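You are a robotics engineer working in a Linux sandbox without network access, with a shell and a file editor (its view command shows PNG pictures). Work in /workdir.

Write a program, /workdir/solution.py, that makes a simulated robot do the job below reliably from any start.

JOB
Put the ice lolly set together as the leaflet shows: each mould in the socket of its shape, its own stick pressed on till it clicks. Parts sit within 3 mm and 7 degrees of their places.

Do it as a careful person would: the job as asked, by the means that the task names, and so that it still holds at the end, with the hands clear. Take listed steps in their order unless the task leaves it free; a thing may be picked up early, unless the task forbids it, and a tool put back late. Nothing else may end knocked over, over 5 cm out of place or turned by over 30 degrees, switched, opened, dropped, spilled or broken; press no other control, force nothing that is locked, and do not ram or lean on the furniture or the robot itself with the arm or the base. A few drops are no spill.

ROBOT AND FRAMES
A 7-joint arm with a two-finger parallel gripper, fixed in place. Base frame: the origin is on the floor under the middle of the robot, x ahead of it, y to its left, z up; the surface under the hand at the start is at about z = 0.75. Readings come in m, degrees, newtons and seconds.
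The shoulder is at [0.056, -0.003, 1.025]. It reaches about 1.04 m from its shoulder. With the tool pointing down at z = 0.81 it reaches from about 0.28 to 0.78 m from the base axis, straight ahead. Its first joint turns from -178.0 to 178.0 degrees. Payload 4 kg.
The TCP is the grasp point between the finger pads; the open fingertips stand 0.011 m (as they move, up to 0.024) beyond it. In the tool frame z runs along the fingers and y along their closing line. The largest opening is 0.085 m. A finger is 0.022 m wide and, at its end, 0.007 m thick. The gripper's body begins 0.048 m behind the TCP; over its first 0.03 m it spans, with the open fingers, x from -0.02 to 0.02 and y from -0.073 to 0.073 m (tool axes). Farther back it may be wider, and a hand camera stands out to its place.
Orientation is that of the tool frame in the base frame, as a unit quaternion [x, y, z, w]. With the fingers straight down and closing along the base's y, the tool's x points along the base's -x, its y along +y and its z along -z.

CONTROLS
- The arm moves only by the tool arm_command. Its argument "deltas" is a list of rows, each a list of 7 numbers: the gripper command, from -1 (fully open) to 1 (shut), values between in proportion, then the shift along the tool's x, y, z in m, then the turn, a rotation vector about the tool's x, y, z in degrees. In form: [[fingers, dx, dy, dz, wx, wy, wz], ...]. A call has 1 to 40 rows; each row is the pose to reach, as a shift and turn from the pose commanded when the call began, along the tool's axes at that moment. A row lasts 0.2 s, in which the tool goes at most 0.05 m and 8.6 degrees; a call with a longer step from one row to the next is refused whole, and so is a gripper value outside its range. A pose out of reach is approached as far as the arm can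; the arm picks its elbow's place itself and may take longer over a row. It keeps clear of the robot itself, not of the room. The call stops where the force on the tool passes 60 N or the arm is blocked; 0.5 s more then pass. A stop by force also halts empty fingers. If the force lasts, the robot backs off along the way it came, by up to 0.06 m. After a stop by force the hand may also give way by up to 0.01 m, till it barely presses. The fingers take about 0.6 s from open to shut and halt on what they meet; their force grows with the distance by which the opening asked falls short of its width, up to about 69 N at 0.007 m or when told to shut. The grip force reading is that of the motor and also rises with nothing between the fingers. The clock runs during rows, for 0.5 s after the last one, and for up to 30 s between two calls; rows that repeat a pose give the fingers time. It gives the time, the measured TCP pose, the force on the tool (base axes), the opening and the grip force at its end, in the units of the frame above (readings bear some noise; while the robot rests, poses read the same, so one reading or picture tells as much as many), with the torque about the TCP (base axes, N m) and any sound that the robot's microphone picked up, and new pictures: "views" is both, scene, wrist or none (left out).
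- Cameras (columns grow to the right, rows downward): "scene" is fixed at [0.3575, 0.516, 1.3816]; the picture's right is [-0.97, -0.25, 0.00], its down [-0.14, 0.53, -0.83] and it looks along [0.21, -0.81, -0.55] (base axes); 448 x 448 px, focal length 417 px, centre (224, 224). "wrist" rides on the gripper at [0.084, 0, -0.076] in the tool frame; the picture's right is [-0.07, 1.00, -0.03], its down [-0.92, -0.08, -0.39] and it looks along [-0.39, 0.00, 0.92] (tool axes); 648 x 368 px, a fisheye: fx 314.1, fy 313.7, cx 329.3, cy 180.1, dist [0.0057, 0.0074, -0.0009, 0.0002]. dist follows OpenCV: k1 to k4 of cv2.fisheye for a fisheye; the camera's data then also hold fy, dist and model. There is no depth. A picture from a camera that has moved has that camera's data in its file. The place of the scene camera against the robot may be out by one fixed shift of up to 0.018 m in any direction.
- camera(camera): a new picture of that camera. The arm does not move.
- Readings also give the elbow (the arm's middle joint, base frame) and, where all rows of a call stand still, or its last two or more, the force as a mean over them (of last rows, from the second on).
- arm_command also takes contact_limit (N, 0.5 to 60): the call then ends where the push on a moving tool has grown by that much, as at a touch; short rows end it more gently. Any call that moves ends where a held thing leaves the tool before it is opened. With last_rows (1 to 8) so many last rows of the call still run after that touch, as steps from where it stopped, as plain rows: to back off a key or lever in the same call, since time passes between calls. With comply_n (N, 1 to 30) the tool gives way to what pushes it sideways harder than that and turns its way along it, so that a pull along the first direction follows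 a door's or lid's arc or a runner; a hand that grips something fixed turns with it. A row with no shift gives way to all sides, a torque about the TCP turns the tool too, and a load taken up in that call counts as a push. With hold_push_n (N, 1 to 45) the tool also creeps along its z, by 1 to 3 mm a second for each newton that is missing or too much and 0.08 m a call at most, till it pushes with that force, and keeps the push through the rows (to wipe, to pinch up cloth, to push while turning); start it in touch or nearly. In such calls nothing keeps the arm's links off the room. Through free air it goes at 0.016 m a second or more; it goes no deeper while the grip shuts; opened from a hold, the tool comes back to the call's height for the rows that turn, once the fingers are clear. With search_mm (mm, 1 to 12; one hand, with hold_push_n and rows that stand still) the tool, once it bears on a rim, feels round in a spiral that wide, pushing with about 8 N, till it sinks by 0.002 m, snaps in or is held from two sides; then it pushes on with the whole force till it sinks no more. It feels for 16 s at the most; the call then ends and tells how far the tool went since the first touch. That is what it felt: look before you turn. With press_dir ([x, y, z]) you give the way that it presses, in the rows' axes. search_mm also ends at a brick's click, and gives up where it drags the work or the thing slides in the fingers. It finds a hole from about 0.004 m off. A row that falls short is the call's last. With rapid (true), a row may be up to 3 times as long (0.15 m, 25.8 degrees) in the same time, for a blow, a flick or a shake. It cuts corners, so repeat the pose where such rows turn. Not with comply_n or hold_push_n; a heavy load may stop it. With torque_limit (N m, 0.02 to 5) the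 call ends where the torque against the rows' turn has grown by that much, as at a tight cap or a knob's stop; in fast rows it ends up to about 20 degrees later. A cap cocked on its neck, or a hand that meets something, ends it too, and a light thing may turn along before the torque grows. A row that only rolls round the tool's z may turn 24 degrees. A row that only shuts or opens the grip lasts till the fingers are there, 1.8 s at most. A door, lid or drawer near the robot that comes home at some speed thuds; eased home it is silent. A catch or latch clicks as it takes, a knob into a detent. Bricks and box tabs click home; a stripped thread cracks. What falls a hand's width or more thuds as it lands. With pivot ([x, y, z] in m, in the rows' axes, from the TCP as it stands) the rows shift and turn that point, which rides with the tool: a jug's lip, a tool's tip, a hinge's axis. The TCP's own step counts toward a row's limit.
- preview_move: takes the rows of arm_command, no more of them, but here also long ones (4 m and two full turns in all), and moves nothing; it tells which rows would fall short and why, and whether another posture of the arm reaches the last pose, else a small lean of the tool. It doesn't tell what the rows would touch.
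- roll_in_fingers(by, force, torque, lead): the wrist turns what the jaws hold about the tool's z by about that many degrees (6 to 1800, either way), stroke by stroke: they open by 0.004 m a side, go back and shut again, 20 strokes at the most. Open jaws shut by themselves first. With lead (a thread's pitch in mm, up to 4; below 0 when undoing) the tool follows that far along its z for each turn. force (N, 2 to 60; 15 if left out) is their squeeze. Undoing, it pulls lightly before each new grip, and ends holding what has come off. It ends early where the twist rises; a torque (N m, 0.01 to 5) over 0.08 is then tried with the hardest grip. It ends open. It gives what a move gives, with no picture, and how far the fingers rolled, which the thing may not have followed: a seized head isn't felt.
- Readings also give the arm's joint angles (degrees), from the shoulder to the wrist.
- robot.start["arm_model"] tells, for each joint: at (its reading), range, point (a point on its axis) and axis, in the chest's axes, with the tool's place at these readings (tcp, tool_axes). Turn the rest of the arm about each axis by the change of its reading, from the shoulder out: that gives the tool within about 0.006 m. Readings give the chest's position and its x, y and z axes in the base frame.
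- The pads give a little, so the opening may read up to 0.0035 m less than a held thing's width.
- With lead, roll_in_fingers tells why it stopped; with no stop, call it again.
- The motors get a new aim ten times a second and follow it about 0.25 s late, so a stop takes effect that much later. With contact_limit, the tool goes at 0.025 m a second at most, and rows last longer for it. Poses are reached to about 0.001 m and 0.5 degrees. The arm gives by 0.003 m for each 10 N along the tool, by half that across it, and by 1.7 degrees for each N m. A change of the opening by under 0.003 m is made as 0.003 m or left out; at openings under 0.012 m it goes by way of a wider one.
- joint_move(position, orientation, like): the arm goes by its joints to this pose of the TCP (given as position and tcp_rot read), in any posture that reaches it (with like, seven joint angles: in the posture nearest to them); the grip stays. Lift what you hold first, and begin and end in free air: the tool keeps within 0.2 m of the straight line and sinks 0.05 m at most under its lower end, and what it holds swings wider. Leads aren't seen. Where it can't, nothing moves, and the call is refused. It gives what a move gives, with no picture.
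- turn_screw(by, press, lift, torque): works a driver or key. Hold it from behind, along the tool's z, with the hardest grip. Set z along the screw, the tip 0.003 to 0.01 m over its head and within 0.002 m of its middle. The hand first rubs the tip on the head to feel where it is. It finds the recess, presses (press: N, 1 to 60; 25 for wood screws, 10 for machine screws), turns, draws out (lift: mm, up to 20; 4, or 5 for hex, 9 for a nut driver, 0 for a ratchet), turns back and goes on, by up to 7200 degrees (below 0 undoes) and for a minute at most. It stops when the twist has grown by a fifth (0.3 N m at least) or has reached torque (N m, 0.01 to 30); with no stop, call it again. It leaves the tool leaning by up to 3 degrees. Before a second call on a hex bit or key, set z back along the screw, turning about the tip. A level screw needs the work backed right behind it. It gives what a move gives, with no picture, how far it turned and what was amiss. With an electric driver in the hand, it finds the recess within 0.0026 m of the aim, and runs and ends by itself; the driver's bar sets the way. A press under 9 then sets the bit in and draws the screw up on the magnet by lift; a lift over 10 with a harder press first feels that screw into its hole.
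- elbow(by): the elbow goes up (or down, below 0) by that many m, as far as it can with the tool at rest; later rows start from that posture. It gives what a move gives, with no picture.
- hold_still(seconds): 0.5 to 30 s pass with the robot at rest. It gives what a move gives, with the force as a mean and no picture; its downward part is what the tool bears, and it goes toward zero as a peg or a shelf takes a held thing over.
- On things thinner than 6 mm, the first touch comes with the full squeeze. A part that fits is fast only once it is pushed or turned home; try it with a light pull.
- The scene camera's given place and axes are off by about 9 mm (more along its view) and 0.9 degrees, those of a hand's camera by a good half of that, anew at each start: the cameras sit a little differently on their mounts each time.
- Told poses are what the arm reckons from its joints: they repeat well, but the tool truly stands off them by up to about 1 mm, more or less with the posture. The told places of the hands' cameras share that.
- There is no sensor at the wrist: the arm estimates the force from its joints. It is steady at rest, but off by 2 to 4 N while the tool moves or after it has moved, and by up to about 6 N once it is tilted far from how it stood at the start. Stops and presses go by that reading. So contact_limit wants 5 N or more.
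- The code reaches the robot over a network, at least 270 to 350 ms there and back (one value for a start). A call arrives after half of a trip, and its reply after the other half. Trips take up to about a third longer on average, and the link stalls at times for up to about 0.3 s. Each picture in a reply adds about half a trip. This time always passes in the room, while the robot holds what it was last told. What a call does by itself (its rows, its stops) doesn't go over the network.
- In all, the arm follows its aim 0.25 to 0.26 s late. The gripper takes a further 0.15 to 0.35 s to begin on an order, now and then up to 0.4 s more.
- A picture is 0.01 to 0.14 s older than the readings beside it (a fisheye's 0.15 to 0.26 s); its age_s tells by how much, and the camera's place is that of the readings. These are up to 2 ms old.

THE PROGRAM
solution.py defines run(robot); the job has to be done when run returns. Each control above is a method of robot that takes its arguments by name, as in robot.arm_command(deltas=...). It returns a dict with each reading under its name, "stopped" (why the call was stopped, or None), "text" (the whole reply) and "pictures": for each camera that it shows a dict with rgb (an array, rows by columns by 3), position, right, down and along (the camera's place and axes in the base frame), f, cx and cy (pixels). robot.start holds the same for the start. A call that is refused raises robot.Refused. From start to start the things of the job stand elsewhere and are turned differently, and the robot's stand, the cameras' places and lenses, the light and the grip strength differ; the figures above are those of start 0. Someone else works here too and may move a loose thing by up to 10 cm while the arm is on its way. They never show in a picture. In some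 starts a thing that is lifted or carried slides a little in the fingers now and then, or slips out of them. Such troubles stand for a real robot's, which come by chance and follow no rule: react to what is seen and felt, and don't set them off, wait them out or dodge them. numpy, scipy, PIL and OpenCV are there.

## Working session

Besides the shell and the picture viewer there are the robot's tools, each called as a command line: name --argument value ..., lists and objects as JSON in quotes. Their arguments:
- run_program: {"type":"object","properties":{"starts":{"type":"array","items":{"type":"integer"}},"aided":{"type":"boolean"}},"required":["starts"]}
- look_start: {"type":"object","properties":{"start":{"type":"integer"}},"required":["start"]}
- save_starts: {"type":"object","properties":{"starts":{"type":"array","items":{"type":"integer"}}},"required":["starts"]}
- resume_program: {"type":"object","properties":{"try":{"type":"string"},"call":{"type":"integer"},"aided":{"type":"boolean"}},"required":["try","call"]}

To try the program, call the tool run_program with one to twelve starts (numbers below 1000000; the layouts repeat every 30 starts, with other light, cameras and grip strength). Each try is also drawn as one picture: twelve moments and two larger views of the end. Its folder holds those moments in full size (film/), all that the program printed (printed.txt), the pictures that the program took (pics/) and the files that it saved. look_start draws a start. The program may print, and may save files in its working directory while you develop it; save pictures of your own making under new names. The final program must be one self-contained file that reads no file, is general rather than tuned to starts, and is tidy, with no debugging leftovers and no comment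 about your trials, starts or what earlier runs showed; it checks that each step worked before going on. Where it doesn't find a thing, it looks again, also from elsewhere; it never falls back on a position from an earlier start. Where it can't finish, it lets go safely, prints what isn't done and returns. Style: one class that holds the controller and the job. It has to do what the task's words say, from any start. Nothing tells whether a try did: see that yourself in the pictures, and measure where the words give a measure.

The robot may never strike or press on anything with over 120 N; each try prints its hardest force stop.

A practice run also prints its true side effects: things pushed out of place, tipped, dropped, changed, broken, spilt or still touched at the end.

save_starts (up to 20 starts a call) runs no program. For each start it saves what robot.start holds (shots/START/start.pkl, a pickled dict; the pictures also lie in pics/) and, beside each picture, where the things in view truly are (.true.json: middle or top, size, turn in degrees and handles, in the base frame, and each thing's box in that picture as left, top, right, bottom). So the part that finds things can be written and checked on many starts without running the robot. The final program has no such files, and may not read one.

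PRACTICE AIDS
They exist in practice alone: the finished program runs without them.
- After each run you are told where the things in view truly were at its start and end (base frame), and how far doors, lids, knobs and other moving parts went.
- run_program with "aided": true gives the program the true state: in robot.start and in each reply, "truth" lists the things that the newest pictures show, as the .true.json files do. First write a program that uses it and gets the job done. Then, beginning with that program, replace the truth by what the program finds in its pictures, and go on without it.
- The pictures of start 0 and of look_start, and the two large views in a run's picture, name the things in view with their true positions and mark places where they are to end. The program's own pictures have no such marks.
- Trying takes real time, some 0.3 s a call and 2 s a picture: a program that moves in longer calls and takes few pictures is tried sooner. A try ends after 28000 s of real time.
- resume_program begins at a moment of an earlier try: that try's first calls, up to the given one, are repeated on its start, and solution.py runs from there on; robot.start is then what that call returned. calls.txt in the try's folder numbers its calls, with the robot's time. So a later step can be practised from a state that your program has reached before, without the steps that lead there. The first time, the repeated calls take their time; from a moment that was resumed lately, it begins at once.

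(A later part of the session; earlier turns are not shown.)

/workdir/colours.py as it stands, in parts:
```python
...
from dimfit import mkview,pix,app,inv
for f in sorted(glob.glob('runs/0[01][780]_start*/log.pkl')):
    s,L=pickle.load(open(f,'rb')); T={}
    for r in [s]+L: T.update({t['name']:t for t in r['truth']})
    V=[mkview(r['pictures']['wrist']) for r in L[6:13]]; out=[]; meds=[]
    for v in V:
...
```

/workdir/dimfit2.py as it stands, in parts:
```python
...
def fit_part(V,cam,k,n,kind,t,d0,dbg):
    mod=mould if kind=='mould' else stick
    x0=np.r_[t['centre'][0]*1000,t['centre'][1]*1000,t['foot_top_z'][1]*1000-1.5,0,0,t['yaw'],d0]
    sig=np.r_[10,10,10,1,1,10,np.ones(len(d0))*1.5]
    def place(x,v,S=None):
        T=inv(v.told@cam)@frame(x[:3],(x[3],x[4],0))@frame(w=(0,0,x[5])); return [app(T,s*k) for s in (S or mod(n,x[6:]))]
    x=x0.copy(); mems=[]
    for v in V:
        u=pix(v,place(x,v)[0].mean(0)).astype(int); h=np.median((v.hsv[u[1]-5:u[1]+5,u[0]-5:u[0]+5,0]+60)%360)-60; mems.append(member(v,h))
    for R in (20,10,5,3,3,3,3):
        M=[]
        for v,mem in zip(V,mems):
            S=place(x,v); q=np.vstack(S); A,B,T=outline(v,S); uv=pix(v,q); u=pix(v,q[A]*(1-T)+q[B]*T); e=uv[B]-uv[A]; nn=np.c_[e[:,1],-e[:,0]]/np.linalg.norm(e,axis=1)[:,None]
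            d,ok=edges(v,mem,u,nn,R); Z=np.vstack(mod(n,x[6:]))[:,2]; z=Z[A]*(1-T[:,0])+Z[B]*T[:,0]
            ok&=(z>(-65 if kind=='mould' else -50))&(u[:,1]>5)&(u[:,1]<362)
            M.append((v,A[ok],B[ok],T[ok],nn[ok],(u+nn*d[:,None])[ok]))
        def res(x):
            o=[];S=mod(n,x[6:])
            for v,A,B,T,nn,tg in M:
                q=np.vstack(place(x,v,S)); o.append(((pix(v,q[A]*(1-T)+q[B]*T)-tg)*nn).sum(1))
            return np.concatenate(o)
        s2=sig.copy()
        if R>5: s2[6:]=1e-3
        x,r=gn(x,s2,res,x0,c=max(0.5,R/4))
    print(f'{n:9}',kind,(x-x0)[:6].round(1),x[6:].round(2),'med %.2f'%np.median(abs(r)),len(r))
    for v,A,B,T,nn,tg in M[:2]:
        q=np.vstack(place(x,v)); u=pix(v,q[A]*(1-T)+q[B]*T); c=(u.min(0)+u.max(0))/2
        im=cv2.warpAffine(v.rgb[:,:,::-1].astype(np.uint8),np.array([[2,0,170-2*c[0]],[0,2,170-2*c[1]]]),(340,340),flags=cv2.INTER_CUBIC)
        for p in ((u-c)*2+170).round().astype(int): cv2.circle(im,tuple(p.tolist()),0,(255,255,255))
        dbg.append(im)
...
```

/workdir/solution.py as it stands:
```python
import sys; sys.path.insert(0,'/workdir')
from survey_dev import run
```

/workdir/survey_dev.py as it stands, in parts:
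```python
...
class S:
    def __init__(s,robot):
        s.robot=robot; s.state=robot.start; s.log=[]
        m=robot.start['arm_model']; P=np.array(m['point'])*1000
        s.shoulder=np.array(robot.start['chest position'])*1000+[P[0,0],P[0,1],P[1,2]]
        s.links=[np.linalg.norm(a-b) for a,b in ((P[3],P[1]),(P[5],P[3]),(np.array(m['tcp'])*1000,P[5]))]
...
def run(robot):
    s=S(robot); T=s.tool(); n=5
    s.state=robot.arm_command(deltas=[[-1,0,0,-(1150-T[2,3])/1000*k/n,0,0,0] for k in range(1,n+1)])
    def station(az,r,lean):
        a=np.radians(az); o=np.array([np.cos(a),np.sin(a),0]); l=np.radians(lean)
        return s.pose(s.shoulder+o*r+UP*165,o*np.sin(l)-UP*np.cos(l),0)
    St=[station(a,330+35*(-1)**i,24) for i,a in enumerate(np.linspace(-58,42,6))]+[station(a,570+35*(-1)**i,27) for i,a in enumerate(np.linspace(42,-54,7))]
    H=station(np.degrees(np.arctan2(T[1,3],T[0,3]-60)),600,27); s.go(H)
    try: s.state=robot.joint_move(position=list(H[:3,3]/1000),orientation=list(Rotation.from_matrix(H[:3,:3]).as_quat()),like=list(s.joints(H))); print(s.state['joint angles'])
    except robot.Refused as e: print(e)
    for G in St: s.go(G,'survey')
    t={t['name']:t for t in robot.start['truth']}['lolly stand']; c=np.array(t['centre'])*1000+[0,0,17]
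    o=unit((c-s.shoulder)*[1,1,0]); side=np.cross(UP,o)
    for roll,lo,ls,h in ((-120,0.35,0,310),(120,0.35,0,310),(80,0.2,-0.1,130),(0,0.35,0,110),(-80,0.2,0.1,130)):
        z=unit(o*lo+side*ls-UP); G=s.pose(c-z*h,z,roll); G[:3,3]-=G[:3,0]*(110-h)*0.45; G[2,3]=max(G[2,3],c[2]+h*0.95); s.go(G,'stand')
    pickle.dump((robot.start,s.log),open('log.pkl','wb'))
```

```bash
cd /workdir; mkdir -p src; cat > src/a_model.py <<'E'
"""Puts the ice lolly set together: five moulds into the stand, then a stick on each.

Lengths are in millimetres and angles in degrees, except at the robot's interface.
A pose is a 4 x 4 matrix. A part's frame lies in the middle of its top, with z up
along its axis; the stand's frame lies in the middle of its top face.
"""
from functools import lru_cache
from itertools import permutations, product
from types import SimpleNamespace

import cv2
import numpy as np
from numpy.linalg import inv, norm
from scipy.spatial import cKDTree
from scipy.spatial.transform import Rotation

# The set at its nominal size; its real size is measured on the stand.
# half: from the axis to a mould's faces at the rim; corner: the radius between them.
SHAPES = {
    "hexagon": SimpleNamespace(faces=6, folds=6, half=(17, 17), corner=4, socket=(64, 29), hues=(195, 245)),
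    "flat": SimpleNamespace(faces=4, folds=2, half=(13, 23), corner=6, socket=(0, 29), hues=(4, 38)),
    "square": SimpleNamespace(faces=4, folds=4, half=(16, 16), corner=4, socket=(-64, 29), hues=(90, 155)),
    "triangle": SimpleNamespace(faces=3, folds=3, half=(14.5, 14.5), corner=8, socket=(36, -33), hues=(27, 65)),
    "round": SimpleNamespace(faces=8, folds=24, half=(18, 18), corner=17.99, socket=(-36, -30), hues=(-35, 15)),
}
# The leaflet's steps: the row of three moulds, the row of two, then their sticks likewise.
ORDER = list(product(("mould", "stick"), SHAPES))
LENGTH = {"mould": 85, "stick": 96}
MIDDLE = {"mould": 40, "stick": 34}  # depth of the middle of a part's bulk under its top
BARE = {"mould": 70, "stick": 46}  # how much of a part shows above its holder
STAND_SIZE = (192, 120, 34)
SOCKET_DEPTH = 29
KNOB_RADIUS = 8
STICK_RISE = 43  # from a mould's rim to the top of its seated stick
BOARD_HEIGHT = 21

UP = np.array([0.0, 0.0, 1.0])
LEVEL = np.array([1.0, 1.0, 0.0])


# ---------------------------------------------------------------- geometry

def frame(shift=(0, 0, 0), turn=(0, 0, 0)):
    pose = np.eye(4)
    pose[:3, :3] = cv2.Rodrigues(np.radians(np.asarray(turn, float)))[0]
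    pose[:3, 3] = shift
    return pose


def spin(angle):
    return frame(turn=(0, 0, angle))


def carry(pose, points):
    return np.asarray(points) @ pose[:3, :3].T + pose[:3, 3]


def unit(vector):
    return vector / (norm(vector, axis=-1, keepdims=True) + 1e-12)


def angle_between(a, b):
    return np.degrees(np.arccos(np.clip(unit(a) @ unit(b), -1, 1)))


def turn_of(pose):
    return Rotation.from_matrix(pose[:3, :3]).as_rotvec(degrees=True)


def tilt_of(pose):
    return angle_between(pose[:3, 2], UP)


def nudged(pose, step):
    """The pose shifted, and turned about its own origin, along the base's axes."""
    moved = frame(turn=step[3:6]) @ pose
    moved[:3, 3] = pose[:3, 3] + step[:3]
    return moved


def ring(shape, grow, z):
    """A mould's rim outline, grown by so much all round, anticlockwise at height z."""
    form = SHAPES[shape]
    corners = []
    for face in range(form.faces):
        turns = np.radians(-90 + 360 / form.faces * np.linspace(face, face + 1, 6))
        outward = np.c_[np.cos(turns), np.sin(turns)]
        reach = np.array([form.half[face % 2], form.half[(face + 1) % 2]]) - form.corner
        corners.append(np.linalg.solve(outward[[0, -1]], reach) + max(form.corner + grow, 0.05) * outward)
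    flat = np.vstack(corners)
    return np.c_[flat, np.full(len(flat), float(z))]


def circle(radius, z):
    turns = np.linspace(0, 2 * np.pi, 24, endpoint=False)
    return np.c_[radius * np.cos(turns), radius * np.sin(turns), np.full(24, float(z))]


@lru_cache(maxsize=None)
def nominal_solids(kind, shape):
    """A part as a union of convex solids, each given by its corner points."""
    if kind == "mould":
        stacks = [[ring(shape, -4 * t, -LENGTH[kind] * t) for t in np.linspace(0, 1, 4)]]
    else:
        stacks = [
            [ring(shape, 4.1, -35.2), ring(shape, 4.1, -41.2)],
            [ring(shape, -2, -41), ring(shape, -2, -48)],
            [circle(7.6, 0), circle(7.9, -4), circle(6.7, -11.2)],
            [circle(6.7, -11.2), circle(6.3, -40)],
            [circle(2.5, -45), circle(2.5, -91), circle(1.3, -LENGTH[kind])],
        ]
    return [np.vstack(stack) for stack in stacks]


def solids_of(part, pose):
    return [carry(pose, solid * part.scale) for solid in nominal_solids(part.kind, part.shape)]


def middle_of(part):
    return carry(part.pose, -UP * MIDDLE[part.kind] * part.scale)


def socket_mouth(shape):
    return ring(shape, -2, 0) + [*SHAPES[shape].socket, 0]


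def finger_reach(opening):
    """How far the fingertips stand beyond the TCP: they swing forward as they close."""
    return 24 - 13 * (max(opening - 12, 0) / 73) ** 2


def hand_boxes(opening):
    """The hand as boxes (low corner, high corner) in the tool frame, the fingers' six first."""
    gap, tip = opening / 2, finger_reach(opening)
    finger = np.array([
        [[-11, gap, tip - 38], [11, gap + 7, tip]],
        [[-9, gap + 7, tip - 40], [9, gap + 14, tip - 5]],
        [[-20, gap - 1, tip - 90], [20, gap + 31, tip - 36]],
    ])
    body = np.array([
        [[-20, -45, -90], [20, 45, -48]],
        [[-45, -45, -340], [45, 45, -78]],
        [[-60, -22, -145], [-35, 22, -85]],
        [[35, -22, -125], [108, 22, -68]],
        [[35, -48, -185], [78, 48, -135]],
    ])
    return np.concatenate([finger, np.sort(finger * [1, -1, 1], axis=1), body])


E
cat > src/b_vision.py <<'E'
# ---------------------------------------------------------------- pictures

def make_view(picture, tool, opening, mount):
    """A picture of the hand camera, white-balanced, with what is needed to measure in it."""
    told = frame(np.asarray(picture["position"]) * 1000)
    told[:3, :3] = Rotation.from_matrix(np.c_[picture["right"], picture["down"], picture["along"]]).as_matrix()
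    rgb = picture["rgb"].astype(np.float32)
    some = rgb[::4, ::4].reshape(-1, 3)
    some = some[(some.min(1) > 35) & (some.min(1) > 0.62 * some.max(1))]
    if len(some):
        rgb /= np.median(some / some.mean(1, keepdims=True), axis=0)
    hue, saturation, value = cv2.split(cv2.cvtColor(cv2.GaussianBlur(rgb, (0, 0), 0.8) / 255, cv2.COLOR_RGB2HSV))
    view = SimpleNamespace(
        told=told, tool=tool, opening=opening, rgb=rgb, hue=(hue + 60) % 360 - 60,
        saturation=saturation * np.clip(value / 0.12, 0, 1),
        grey=cv2.GaussianBlur(rgb.mean(2), (0, 0), 0.7), dist=np.asarray(picture["dist"]),
        focal=np.array([picture["f"], picture["fy"]]), centre=np.array([picture["cx"], picture["cy"]]) - 0.5)
    set_mount(view, mount)
    return view


def set_mount(view, mount):
    """Corrects the camera's told pose, and marks the pixels that lens rim and fingers leave free."""
    view.pose = view.told @ mount
    view.eye = inv(view.pose)
    rows, columns = np.indices(view.grey.shape)
    off_centre = np.hypot(columns - view.centre[0], rows - view.centre[1])
    view.free = np.uint8((view.grey > 8) | (off_centre < 0.45 * view.grey.shape[1]))
    view.free = cv2.erode(view.free, np.ones((9, 9)), borderValue=0)
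    for low, high in hand_boxes(view.opening)[:6]:
        lattice = list(product(*np.linspace(low - 1.5, high + 1.5, 4).T))
        paint(view.free, project(view, carry(view.tool, lattice)), 0)


def distorted(view, off_axis):
    square = off_axis ** 2
    k1, k2, k3, k4 = view.dist
    return 1 + square * (k1 + square * (k2 + square * (k3 + square * k4)))


def project(view, points, eye=None):
    local = carry(view.eye if eye is None else eye, points)
    radius = np.hypot(local[..., 0], local[..., 1]) + 1e-9
    off_axis = np.arctan2(radius, local[..., 2])
    return local[..., :2] * (off_axis * distorted(view, off_axis) / radius)[..., None] * view.focal + view.centre


def rays(view, pixels):
    flat = (pixels - view.centre) / view.focal
    off_axis = radius = norm(flat, axis=-1, keepdims=True)
    for _ in range(4):
        off_axis = radius / distorted(view, off_axis)
    return np.concatenate([unit(flat) * np.sin(off_axis), np.cos(off_axis)], -1) @ view.pose[:3, :3].T


def at_height(view, directions, z):
    return view.pose[:3, 3] + directions * (z - view.pose[2, 3]) / np.minimum(directions[..., 2:], -0.05)


def sample(image, pixels):
    pixels = np.float32(pixels)
    return cv2.remap(image, pixels[..., 0], pixels[..., 1], cv2.INTER_LINEAR)


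def paint(mask, pixels, value):
    hull = cv2.convexHull(np.int32(np.round(np.clip(pixels, -2000, 2000) * 16)))
    cv2.fillConvexPoly(mask, hull, value, shift=4)


def views_of(views, point, radius, count):
    """The nearest views that show all of a level disc about the point."""
    rim = np.vstack([circle(radius, 0), circle(radius / 2, 0)]) + point
    whole = [view for view in views if sample(view.free, project(view, rim)[None]).all()]
    return sorted(whole, key=lambda view: norm(view.pose[:3, 3] - point))[:count]


def solve(misfit, step, spread, softness):
    """Robust Gauss-Newton on pixel misfits, with a prior of the given spread about a zero step."""
    for _ in range(2):
        now = misfit(step)
        slope = np.stack([(misfit(step + probe * 1e-3) - now) * 1e3 for probe in np.diag(spread)], 1)
        weighted = slope.T / (1 + (now / softness) ** 2)
        step = step - spread * np.linalg.solve(weighted @ slope + np.eye(len(step)), weighted @ now + step / spread)
    return step


def along_loop(loop, spacing):
    """Evenly spaced points on a closed line, and its direction at each."""
    sides = np.roll(loop, -1, 0) - loop
    ends = np.r_[0, np.cumsum(norm(sides, axis=1))]
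    at = np.arange(0, ends[-1], spacing)
    side = np.searchsorted(ends, at, "right") - 1
    heading = unit(sides[side])
    return loop[side] + heading * (at - ends[side])[:, None], heading


def with_normals(view, points, heading):
    pixels = project(view, points)
    ahead = unit(project(view, points + 0.1 * heading) - pixels)
    return pixels, np.c_[ahead[:, 1], -ahead[:, 0]]


def across(image, pixels, normals, offsets):
    return sample(image, pixels[:, None] + normals[:, None] * offsets[..., None])


# ---------------------------------------------------------------- the stand

def spot_stand(views, z):
    """The stand's rough pose and scale from its pattern of five sockets, empty or filled."""
    cell, size = 2.0, 400
    corner = views[0].pose[:2, 3] - cell * size / 2
    plane = np.dstack([np.moveaxis(np.indices((size, size)), 0, -1) * cell + corner, np.full((size, size), z)])
    white = np.max([sample(view.rgb.min(2) * view.free, project(view, plane)) for view in views], axis=0)
    around = cv2.morphologyEx(white, cv2.MORPH_CLOSE, cv2.getStructuringElement(cv2.MORPH_ELLIPSE, (25, 25)))
    holes = cv2.morphologyEx(np.uint8(white < 0.72 * around), cv2.MORPH_OPEN, np.ones((3, 3)))
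    _, _, stats, middles = cv2.connectedComponentsWithStats(holes)
    area = stats[:, 4] * cell ** 2
    marks = (middles[(area > 300) & (area < 1500)][:, ::-1] * cell + corner) @ [1, 1j]
    pattern = np.array([complex(*form.socket) for form in SHAPES.values()])
    best, least = None, 7.0
    for first, third in permutations(marks, 2):
        factor = (third - first) / (pattern[2] - pattern[0])
        origin = first - factor * pattern[0]
        miss = abs(origin + factor * pattern[:, None] - marks).min(1).max()
        if 0.8 < abs(factor) < 1.25 and miss < least:
            pose = frame((origin.real, origin.imag, z), (0, 0, np.angle(factor, deg=True)))
            best, least = SimpleNamespace(pose=pose, scale=abs(factor)), miss
    return best


def fit_stand(stand, views, sockets, spread, reaches, parts=()):
    """Fits the mouths of the named sockets to the pictures.

    The spread covers the stand's pose (6), its scale (1) and the camera's mount (6).
    Gives the new stand, the change of the mount and the share of the outline that fits.
    """
    loops = [along_loop(socket_mouth(shape), 2.0) for shape in sockets]
    model, heading = (np.vstack(column) for column in zip(*loops))
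    masks = [uncovered(view, parts) for view in views]
    step, edges = np.zeros(13), []

    def pixels_of(step, view, points):
        world = carry(nudged(stand.pose, step), points * (stand.scale + step[6]))
        return project(view, world, inv(view.pose @ frame(step[7:10], step[10:])))

    def misfit(step):
        return np.concatenate([((pixels_of(step, view, points) - found) * normals).sum(1)
                               for view, points, found, normals in edges])

    for reach in reaches:
        edges, shown = [], 0
        for view, mask in zip(views, masks):
            pixels = pixels_of(step, view, model)
            ahead = unit(pixels_of(step, view, model + 0.1 * heading) - pixels)
            normals = np.c_[-ahead[:, 1], ahead[:, 0]]
            offsets = np.arange(-reach - 1, reach + 1.01, 0.25)
            profile = across(view.grey, pixels, normals, offsets)
            rise, offsets = profile[:, 4:] - profile[:, :-4], offsets[2:-2]
            peak = np.clip(rise - rise.max(1, keepdims=True) / 2, 0, None)
            peak *= abs(offsets - offsets[rise.argmax(1), None]) < 2
            found = pixels + normals * (peak @ offsets / (peak.sum(1) + 1e-9))[:, None]
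            seen = sample(mask, pixels[None])[0] > 0
            good = seen & (rise.max(1) > 4)
            shown += seen.sum()
            edges.append((view, model[good], found[good], normals[good]))
        step = solve(misfit, step, np.array(spread) + 1e-6, max(0.5, reach / 4))
    fitted = SimpleNamespace(pose=nudged(stand.pose, step), scale=stand.scale + step[6])
    return fitted, frame(step[7:10], step[10:]), (abs(misfit(step)) < 1.5).sum() / max(shown, 30)


# ---------------------------------------------------------------- moulds and sticks

def uncovered(view, parts):
    """The pixels that neither the hand nor the given parts cover."""
    mask = np.ones_like(view.free)
    for part in parts:
        if carry(view.eye, middle_of(part))[2] > 30:
            for solid in solids_of(part, part.pose):
                paint(mask, project(view, solid), 0)
    return cv2.erode(mask, np.ones((7, 7))) & view.free


def likeness(view, part):
    """How much each pixel has the part's colour, from 0 to 1."""
    slack = 13 if part.hue < 75 else 28
    return np.float32(np.clip((view.saturation - 0.4 * part.saturation) / 0.1, 0, 1)
                      * np.clip(3 - 3 * abs(view.hue - part.hue) / slack, 0, 1))


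def silhouette(view, solids):
    """Points on the outline of a union of convex solids, with the outline's direction."""
    eye = view.pose[:3, 3]
    sight = solids[0].mean(0) - eye
    right = unit(np.cross(view.pose[:3, 1], sight))
    axes = np.c_[right, np.cross(unit(sight), right), unit(sight)]

    def flatten(points):
        local = (points - eye) @ axes
        return local[:, :2] / local[:, 2:] * norm(sight)

    hulls = [solid[cv2.convexHull(np.float32(flatten(solid)), returnPoints=False)[:, 0]] for solid in solids]
    loops = [along_loop(hull, 2.2 * norm(sight) / view.focal[0]) for hull in hulls]
    points, heading = (np.vstack(column) for column in zip(*loops))
    flat, outer = flatten(points), np.ones(len(points), bool)
    for corners in map(flatten, hulls):
        outward = unit(np.roll(corners, -1, 0) - corners)[:, ::-1] * [1, -1]
        outer &= (flat @ outward.T - (corners * outward).sum(1)).max(1) > -0.02
    outer &= norm(np.cross(heading, unit(points - eye)), axis=1) > 0.12
    return points[outer], heading[outer]


def colour_edges(view, alike, pixels, normals, reach):
    """Where the part's colour ends along each normal, and whether it does end there."""
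    offsets = np.arange(-reach - 2, reach + 2.01, 0.5)
    total = np.cumsum(across(alike, pixels, normals, offsets), 1)
    fall, offsets = (2 * total[:, 4:-4] - total[:, :-8] - total[:, 8:]) / 4, offsets[4:-4] + 0.25
    best = (np.minimum(fall, 0.9) - 0.2 * abs(offsets) / reach).argmax(1)
    found = offsets[best]
    for _ in range(2):
        tint = across(view.rgb, pixels, normals, found[:, None] + np.arange(-3, 3.01, 0.5))
        tint = tint - tint.mean(2, keepdims=True)
        tint -= tint[:, -2:].mean(1, keepdims=True)
        inside = tint[:, :2].mean(1, keepdims=True)
        share = (tint * inside).sum(2) / ((inside ** 2).sum(2) + 1e-6)
        found = found + np.clip((share[:, 2:-2].mean(1) - 0.5) * 4.5, -1, 1)
    return pixels + normals * found[:, None], fall[np.arange(len(best)), best] > 0.5


def fit_part(part, pose, views, spread, reaches, others=(), bare=np.inf):
    """Fits the part's outline, down to the depth `bare`, to the pictures.

    Gives the pose and the share of the outline in sight that fits.
    """
    sights = []
    for view in views:
        distance = norm(carry(pose, -UP * MIDDLE[part.kind]) - view.pose[:3, 3])
        hiding = [other for other in others
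                  if other.shape == part.shape or norm(middle_of(other) - view.pose[:3, 3]) < distance]
        sights.append((view, likeness(view, part), uncovered(view, hiding)))
    step, edges = np.zeros(6), []

    def misfit(step):
        now = nudged(pose, step)
        return np.concatenate([((project(view, carry(now, points)) - found) * normals).sum(1)
                               for view, points, found, normals in edges])

    for reach in reaches:
        edges, shown, now = [], 0, nudged(pose, step)
        for view, alike, mask in sights:
            points, heading = silhouette(view, solids_of(part, now))
            pixels, normals = with_normals(view, points, heading)
            found, good = colour_edges(view, alike, pixels, normals, reach)
            points = carry(inv(now), points)
            seen = (sample(mask, pixels[None])[0] > 0) & (points[:, 2] > -bare * part.scale)
            good &= seen & (sample(mask, found[None])[0] > 0)
            shown += seen.sum()
            edges.append((view, points[good], found[good], normals[good]))
        step = solve(misfit, step, np.array(spread, float), max(0.5, reach / 3))
    return nudged(pose, step), (abs(misfit(step)) < 1).sum() / max(shown, 40)


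def colour_patches(view, table, known):
    """The patches of one strong colour that are of a part's size."""
    change = cv2.morphologyEx(cv2.medianBlur(view.hue, 3), cv2.MORPH_GRADIENT, np.ones((3, 3)))
    even = change < np.where(view.hue < 75, 7, 25)
    mask = np.uint8((view.saturation > 0.3) & even) & uncovered(view, known)
    count, labels, stats, _ = cv2.connectedComponentsWithStats(mask, connectivity=4)
    patches = []
    for label in np.flatnonzero(stats[1:count, 4] > 60) + 1:
        inside = labels == label
        hull = cv2.moments(cv2.convexHull(cv2.findNonZero(np.uint8(inside))))
        ray = rays(view, np.array([hull["m10"], hull["m01"]]) / max(hull["m00"], 1))
        pixel = norm(at_height(view, ray, table + 60) - view.pose[:3, 3]) / view.focal[0]
        if 350 < hull["m00"] * pixel ** 2 < 6000:
            left, top, width, height = stats[label, :4]
            near = view.grey[max(top - 8, 0):top + height + 8, max(left - 8, 0):left + width + 8]
            patches.append((*view.pose[:3, 3], *ray, np.median(view.hue[inside]),
                            np.median(view.saturation[inside]), np.median(near) / np.median(view.grey[::8, ::8])))
    return np.reshape(patches, (-1, 9))


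def coloured_things(views, table, known):
    """Places where patches of one colour meet from several views, those on a dark ground first."""
    found = [colour_patches(view, table, known) for view in views]
    owner = np.repeat(np.arange(len(views)), [len(patches) for patches in found])
    eyes, sights, looks = np.split(np.vstack(found), [3, 6], axis=1)
    heights = table + np.arange(0, 125, 3.0)[:, None]
    things = []
    for eye, sight, look in zip(eyes, sights, looks):
        same = abs(looks[:, 0] - look[0]) < (6 if look[0] < 75 else 14)
        points = eye + sight * (heights - eye[2]) / sight[2]
        votes = np.exp(-(norm(np.cross(points[:, None] - eyes[same], sights[same]), axis=2) / 8) ** 2)
        support = sum(votes[:, owner[same] == index].max(1) for index in set(owner[same]))
        best = support.argmax()
        hue, saturation, ground = np.average(looks[same], axis=0, weights=votes[best])
        things.append(SimpleNamespace(point=points[best], support=support[best], hue=hue,
                                      saturation=saturation, ground=ground))
    kept = []
    for thing in sorted(things, key=lambda thing: -thing.support):
        if thing.support > 1.6 and not any(
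                norm(thing.point - other.point) < 30 and abs(thing.hue - other.hue) < 9 for other in kept):
            kept.append(thing)
    return sorted(kept, key=lambda thing: thing.ground - 0.05 * thing.support)


def likely_poses(part, point, views, turns, known):
    """The given attitudes of the part about a point, ranked by overlap with its colour there."""
    sights = []
    for view in views:
        radius = int(75 * view.focal[0] / norm(point - view.pose[:3, 3]))
        corner = project(view, point) - radius
        window = np.dstack(np.meshgrid(*[np.arange(2 * radius)] * 2)) + corner
        mask = sample(uncovered(view, known), window)
        patch = cv2.morphologyEx(np.uint8(sample(likeness(view, part), window) > 0.5), cv2.MORPH_CLOSE, np.ones((3, 3)))
        count, labels = cv2.connectedComponents(patch & mask)
        core = labels[radius * 3 // 4:radius * 5 // 4, radius * 3 // 4:radius * 5 // 4]
        if core.any():
            patch = np.uint8(labels == np.bincount(core[core > 0]).argmax())
            sights.append((view, corner, mask, patch, cv2.findNonZero(patch)[:, 0].mean(0)))
    if len(sights) < 2:
        return []

    def drawn(pose):
        solids = solids_of(part, pose)
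        for view, corner, mask, _, _ in sights:
            shape = np.zeros_like(mask)
            for solid in solids:
                paint(shape, project(view, solid) - corner, 1)
            yield shape & mask

    to_shift = np.linalg.pinv(np.vstack([(project(view, point + np.eye(3)) - project(view, point)).T
                                         for view, *_ in sights]))
    ranked = []
    for turn in turns:
        pose = frame(point) @ turn @ frame(UP * MIDDLE[part.kind] * part.scale)
        off = [sight[4] - cv2.findNonZero(shape)[:, 0].mean(0) if shape.any() else (0, 0)
               for sight, shape in zip(sights, drawn(pose))]
        pose = frame(to_shift @ np.ravel(off)) @ pose
        overlap = [(shape & sight[3]).sum() / (shape | sight[3]).sum() for sight, shape in zip(sights, drawn(pose))]
        ranked.append((np.mean(overlap), pose))
    return sorted(ranked, key=lambda entry: -entry[0])


def attitudes(shape, upright):
    """Ways a part may stand or, if it need not be upright, lie."""
    spins = [spin(angle) for angle in np.arange(0, 360 / SHAPES[shape].folds, 15 if upright else 30)]
    if upright:
        return spins
    leans = [spin(heading) @ frame(turn=(tilt, 0, 0))
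             for tilt, every in ((35, 30), (70, 15), (90, 15), (120, 20), (180, 360))
             for heading in range(0, 360, every)]
    return [lean @ turn for lean in leans for turn in spins]


def recognise(thing, wanted, scale, views, known, upright):
    """Which of the wanted parts a coloured thing is, with its pose; None if it is none of them."""
    views = views_of(views, thing.point, 30, 4)
    best = None
    for kind, shape in wanted:
        low, high = SHAPES[shape].hues
        if not low < thing.hue < high:
            continue
        part = SimpleNamespace(kind=kind, shape=shape, scale=scale, hue=thing.hue, saturation=thing.saturation)
        for overlap, pose in likely_poses(part, thing.point, views, attitudes(shape, upright), known)[:2 if upright else 8]:
            if overlap > 0.55:
                pose, fit = fit_part(part, pose, views, [10] * 3 + [5 if upright else 20] * 2 + [20],
                                     (6, 4, 3, 2, 2), known, BARE[kind] if upright else np.inf)
                if fit > (best.fit if best else 0.72):
                    best = SimpleNamespace(**vars(part), pose=pose, fit=fit)
    return best


# ---------------------------------------------------------------- what else stands about

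def tall_things(views, table):
    """Points on whatever rises well above the table, by stereo between neighbouring views."""
    def mean(image):
        return cv2.blur(image, (9, 9))

    small = [cv2.resize(view.grey, None, fx=0.5, fy=0.5, interpolation=cv2.INTER_AREA) for view in views]
    fine = [np.log(image + 20) - cv2.GaussianBlur(np.log(image + 20), (0, 0), 2) for image in small]
    valid = [cv2.erode(view.free[::2, ::2], np.ones((9, 9))) for view in views]
    rows, columns = small[0].shape
    pixels = np.dstack(np.meshgrid(np.arange(columns), np.arange(rows))) * 2 + 0.5
    clouds = []
    for index, view in enumerate(views):
        sights = rays(view, pixels)
        coarse = cv2.resize(sights, None, fx=0.25, fy=0.25, interpolation=cv2.INTER_AREA)
        drop = view.pose[2, 3] - table
        heights = view.pose[2, 3] - 1 / np.linspace(1 / (drop + 15), 1 / (drop - 300), 56)
        near = np.argsort([norm(other.pose[:3, 3] - view.pose[:3, 3]) for other in views])[1:5]
        power = mean(fine[index] ** 2)
        scores = []
        for z in heights:
            matches = []
            for other in near:
                where = np.float32(project(views[other], at_height(view, coarse, z)) - 0.5) / 2
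                where = cv2.resize(where, (columns, rows))
                image = sample(fine[other], where)
                match = mean(image * fine[index]) / np.sqrt((mean(image ** 2) + 2e-5) * (power + 2e-5))
                matches.append(match * sample(valid[other], where))
            scores.append(np.sort(matches, axis=0)[-2:].mean(0))
        scores = np.array(scores)
        z = heights[scores.argmax(0)]
        rival = np.where(abs(np.arange(len(heights))[:, None, None] - scores.argmax(0)) > 4, scores, 0).max(0)
        sure = (scores.max(0) > np.maximum(0.65, rival + 0.15)) & (valid[index] > 0) & (z > table + 45)
        sure = cv2.erode(np.uint8(sure), np.ones((3, 3))) > 0
        clouds.append(at_height(view, sights, z[..., None])[sure & (fine[index] ** 2 > power)])
    trees = [cKDTree(cloud) for cloud in clouds if len(cloud)]
    points = np.vstack(clouds)
    witnesses = sum((tree.query(points, distance_upper_bound=8)[0] < 8 for tree in trees), np.zeros(len(points)))
    return points[witnesses >= 2]


E
cat > t_vis.py <<'E'
import glob,pickle,time,sys
exec(open('src/a_model.py').read()+open('src/b_vision.py').read())
np.set_printoptions(suppress=True,linewidth=200,precision=2)
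def tool(r):
    T=np.eye(4); T[:3,:3]=Rotation.from_quat(r['tcp_rot']).as_matrix(); T[:3,3]=np.array(r['position'])*1000; return T
maps=[]
for f in sorted(glob.glob('runs/0[01][780]_start*/log.pkl'))[:int(sys.argv[1])]:
    s,L=pickle.load(open(f,'rb')); T={}
    for r in [s]+L: T.update({t['name']:t for t in r['truth']})
    t0=time.time()
    V=[make_view(r['pictures']['wrist'],tool(r),85,np.eye(4)) for r in L]
    sp=[spot_stand([v],784) for v in V[:13]]; st=[x for x in sp[6:]+sp[:6] if x][0]
    st,m,q0=fit_stand(st,views_of(V[:13],st.pose[:3,3],80,6),SHAPES,[20,20,20,0,0,5,.1]+[0]*3+[1]*3,(10,8,5,3))
    for v in V: set_mount(v,m)
    st,m2,q=fit_stand(st,views_of(V[:13],st.pose[:3,3],80,6)+V[13:],SHAPES,[20,20,20,0,0,5,.1,6,6,12,1,1,1],(16,10,6,3,2,2))
    m=m@m2
    for v in V: set_mount(v,m)
    ts=T['lolly stand']; table=st.pose[2,3]-34*st.scale; t1=time.time()
    print(f[5:16],sum(x is not None for x in sp),'q %.2f %.2f'%(q0,q),st.pose[:3,3]-np.r_[ts['centre'][:2],ts['foot_top_z'][1]]*1000,'k %.3f %.3f'%(st.scale,ts['size'][0]/.192),m[:3,3],turn_of(m))
    if 'p' in sys.argv[2]:
        things=coloured_things(V[:13],table,[]); t2=time.time(); known=[]; out=[]
        for i,th in enumerate(things):
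            p=recognise(th,ORDER,st.scale,V[:13],known,True)
            if p:
                known.append(p); t=T[f'{p.shape} lolly {p.kind}']; e=norm(carry(p.pose,-UP*LENGTH[p.kind]/2*p.scale)-np.array(t['centre'])*1000)
                out.append('%d:%s%s %.2f e%.1f t%.0f/%d'%(i,p.shape[0],p.kind[0],p.fit,e,tilt_of(p.pose),t['tilt']))
        print('   ',len(things),len(known),' '.join(out),'time %.1f %.1f %.1f'%(t1-t0,t2-t1,time.time()-t2))
    if 'o' in sys.argv[2]:
        t2=time.time(); P=tall_things(V[:13],table); print(len(P),time.time()-t2)
        im=np.zeros((300,540,3),np.uint8); px=lambda p:(int(270-p[1]/3),int((1050-p[0])/3))
        for p in P[np.argsort(P[:,2])]: cv2.circle(im,px(p),1,cv2.applyColorMap(np.uint8([[min(255,(p[2]-table)*0.85)]]),cv2.COLORMAP_JET)[0,0].tolist(),-1)
        for n,t in T.items():
            if 'size' in t and not n.endswith(('mould','stick')):
                c=carry(frame(np.array(t['centre'])*1000,(0,0,t['yaw'])),np.array([[1,1,0],[1,-1,0],[-1,-1,0],[-1,1,0]])*t['size']*500); cv2.polylines(im,[np.int32([px(p) for p in c])],True,(255,255,255))
        cv2.putText(im,f[14:16],(5,15),0,0.5,(0,255,255)); maps.append(im)
if maps: cv2.imwrite('v/a.png',np.vstack([np.hstack(maps[k:k+3]) for k in range(0,len(maps)-2,3)]))
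E
python3 t_vis.py 13 p
```

```text
007_start6/ 7 q 1.00 1.00 [ 0.24  0.61 -0.81] k 0.924 0.927 [3.71 2.77 7.34] [-0.22  0.25  0.55]
    22 10 0:sm 1.00 e1.3 t1/0 1:rm 1.00 e1.0 t0/0 2:ss 0.99 e1.7 t1/0 3:hm 1.00 e0.5 t0/0 4:fm 1.00 e1.2 t1/0 5:tm 1.00 e1.2 t1/0 6:fs 0.99 e1.7 t1/0 7:rs 1.00 e1.8 t1/0 8:hs 0.99 e2.2 t1/0 9:ts 0.97 e1.5 t1/0 time 1.3 0.2 2.4
008_start10 7 q 1.00 1.00 [ 0.06  0.24 -1.57] k 0.963 0.964 [ 1.5   1.77 10.29] [-0.41  0.49 -0.03]
    26 10 0:sm 0.99 e0.4 t1/0 1:hm 1.00 e0.2 t0/0 2:rm 1.00 e0.8 t0/0 3:rs 1.00 e3.0 t5/5 4:fs 1.00 e2.7 t1/0 5:tm 1.00 e1.2 t0/0 6:ss 1.00 e2.9 t1/0 7:hs 0.99 e3.0 t1/0 8:fm 1.00 e1.2 t0/0 9:ts 0.98 e2.4 t1/0 time 1.1 0.2 2.1
008_start2/ 5 q 1.00 1.00 [ 0.09 -0.45 -2.26] k 1.062 1.062 [-3.08 -0.85 -0.94] [ 0.57 -0.35 -0.28]
    28 10 0:ss 0.99 e2.9 t1/1 1:rs 0.99 e2.8 t1/0 2:fs 1.00 e2.0 t1/0 3:hs 1.00 e2.6 t1/0 4:ts 1.00 e2.4 t0/0 5:fm 1.00 e0.5 t0/0 6:tm 1.00 e1.2 t1/0 7:hm 1.00 e1.6 t1/0 8:rm 1.00 e0.8 t0/0 9:sm 0.97 e0.8 t0/0 time 0.9 0.2 1.8
008_start29 6 q 1.00 0.99 [-0.25 -0.01 -1.06] k 1.075 1.073 [ 1.09 -0.21 -6.09] [ 0.17  0.4  -0.09]
    38 10 0:rs 0.99 e0.4 t0/0 1:ss 1.00 e0.9 t0/0 2:ts 0.94 e1.1 t0/0 3:hs 0.89 e1.0 t5/5 4:fs 1.00 e1.6 t1/0 5:fm 1.00 e0.8 t0/0 6:tm 1.00 e3.0 t1/0 7:sm 1.00 e1.5 t0/0 8:hm 0.99 e2.6 t2/0 9:rm 1.00 e1.9 t0/0 time 0.9 0.2 2.2
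008_start30 6 q 1.00 1.00 [ 0.36  1.6  -0.33] k 0.957 0.958 [-4.16 -1.18  5.81] [-0.26 -0.09 -0.02]
    28 10 0:hs 0.99 e2.2 t7/7 1:rs 0.99 e2.1 t0/0 2:ss 0.98 e2.4 t7/7 3:fs 1.00 e1.8 t0/0 4:fm 1.00 e2.1 t0/0 5:ts 1.00 e2.1 t1/0 6:tm 1.00 e3.5 t0/0 7:sm 1.00 e1.9 t1/0 8:hm 1.00 e1.7 t1/0 9:rm 1.00 e2.1 t0/0 time 0.9 0.2 1.9
010_start12 8 q 1.00 0.99 [ 0.09  0.65 -0.95] k 1.075 1.078 [ 1.52  2.71 -1.9 ] [ 0.39 -0.35 -0.48]
    22 10 0:sm 0.97 e1.3 t0/0 1:rm 0.99 e0.9 t0/0 2:hm 1.00 e0.4 t0/0 3:ss 1.00 e1.9 t0/0 4:ts 0.99 e1.2 t1/0 5:hs 0.97 e1.5 t1/0 6:fs 0.99 e0.8 t1/0 7:fm 1.00 e1.1 t0/0 8:tm 0.99 e1.2 t0/0 9:rs 1.00 e1.8 t5/6 time 0.9 0.2 1.7
010_start14 3 q 1.00 1.00 [ 0.05 -1.18 -1.82] k 1.048 1.047 [ 1.64  0.47 13.16] [ 0.14 -0.6  -0.06]
    28 10 0:ts 0.99 e3.0 t1/0 1:ss 0.99 e1.9 t1/0 2:hs 1.00 e3.0 t3/3 3:rs 1.00 e2.4 t0/0 4:rm 1.00 e1.3 t0/0 5:hm 0.98 e1.3 t0/0 6:sm 0.98 e1.6 t1/0 7:fs 1.00 e2.5 t1/0 8:fm 1.00 e2.1 t0/0 10:tm 0.96 e2.6 t0/0 time 0.9 0.2 2.4
010_start25 4 q 1.00 1.00 [ 0.55 -0.12 -1.95] k 1.049 1.047 [ 0.72 -1.25 -2.62] [-0.27 -0.26  0.14]
    24 10 0:rm 1.00 e1.3 t1/0 1:sm 1.00 e1.7 t0/0 2:fs 1.00 e1.9 t1/0 3:fm 1.00 e0.9 t1/0 4:tm 1.00 e1.5 t0/0 5:ss 1.00 e3.0 t0/0 6:hm 1.00 e1.3 t0/0 7:rs 0.99 e2.7 t2/0 8:ts 0.98 e2.6 t2/0 9:hs 1.00 e2.4 t1/0 time 1.0 0.2 2.5
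010_start27 6 q 1.00 1.00 [-0.4  -0.35 -0.64] k 0.975 0.974 [0.32 0.12 4.92] [ 0.18 -0.08 -0.45]
    27 10 0:rm 1.00 e0.8 t1/0 1:sm 1.00 e1.0 t1/0 2:tm 1.00 e1.8 t0/0 3:ts 0.99 e1.2 t2/2 4:fm 1.00 e1.0 t0/0 5:hm 1.00 e1.6 t0/0 6:fs 1.00 e1.2 t0/0 7:hs 0.99 e1.4 t1/0 8:ss 0.98 e2.0 t3/2 9:rs 0.99 e1.0 t1/0 time 0.9 0.2 1.8
010_start28 6 q 1.00 1.00 [-0.91  0.02 -0.71] k 0.999 1.005 [1.47 1.07 4.11] [-0.23 -0.3   0.08]
    27 10 0:fs 1.00 e1.8 t2/0 1:rs 0.99 e1.4 t1/0 2:ss 0.97 e2.3 t0/0 3:sm 0.99 e1.1 t0/0 4:tm 1.00 e2.3 t1/0 5:hs 1.00 e1.9 t0/0 6:ts 0.99 e1.6 t1/0 7:hm 1.00 e1.4 t0/0 8:rm 1.00 e0.7 t0/0 9:fm 1.00 e1.0 t1/0 time 0.9 0.2 2.1
010_start3/ 7 q 1.00 1.00 [ 0.05 -0.29 -0.89] k 0.938 0.938 [1.49 2.67 2.82] [0.26 0.44 0.69]
    28 10 0:rm 1.00 e1.1 t1/0 1:tm 1.00 e2.0 t0/0 2:fm 1.00 e0.6 t0/0 3:hm 0.99 e1.3 t0/0 4:sm 1.00 e1.7 t1/0 5:hs 0.99 e2.9 t0/0 6:rs 1.00 e1.4 t1/0 7:ts 1.00 e2.4 t1/0 8:ss 0.98 e2.0 t1/0 9:fs 0.99 e2.6 t1/0 time 0.9 0.2 2.0
010_start5/ 9 q 1.00 1.00 [ 0.82 -1.07 -2.23] k 0.946 0.948 [-1.19  5.45 -4.29] [-0.43  0.27  0.12]
    25 10 0:sm 0.96 e2.9 t0/0 1:fm 0.88 e2.8 t0/0 2:hm 0.97 e2.1 t1/0 3:rs 0.99 e3.9 t3/4 4:rm 1.00 e2.8 t1/0 5:tm 1.00 e3.8 t0/0 6:fs 0.98 e4.0 t6/6 7:ts 0.99 e3.6 t6/6 8:hs 0.99 e5.1 t1/0 9:ss 1.00 e3.8 t0/0 time 1.0 0.2 2.3
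010_start9/ 6 q 1.00 1.00 [-0.71 -0.36 -0.61] k 0.990 0.990 [-2.27  0.45  0.69] [ 0.19 -0.06  0.05]
    32 10 0:sm 0.99 e0.5 t1/0 1:rm 1.00 e0.7 t0/0 2:tm 1.00 e1.2 t0/0 3:fm 1.00 e1.1 t0/0 4:ts 0.98 e2.4 t3/3 5:rs 0.99 e2.3 t0/0 6:hm 1.00 e0.7 t0/0 7:fs 1.00 e1.8 t1/0 8:ss 0.99 e1.9 t1/0 9:hs 0.98 e1.8 t0/0 time 0.9 0.2 2.3
```

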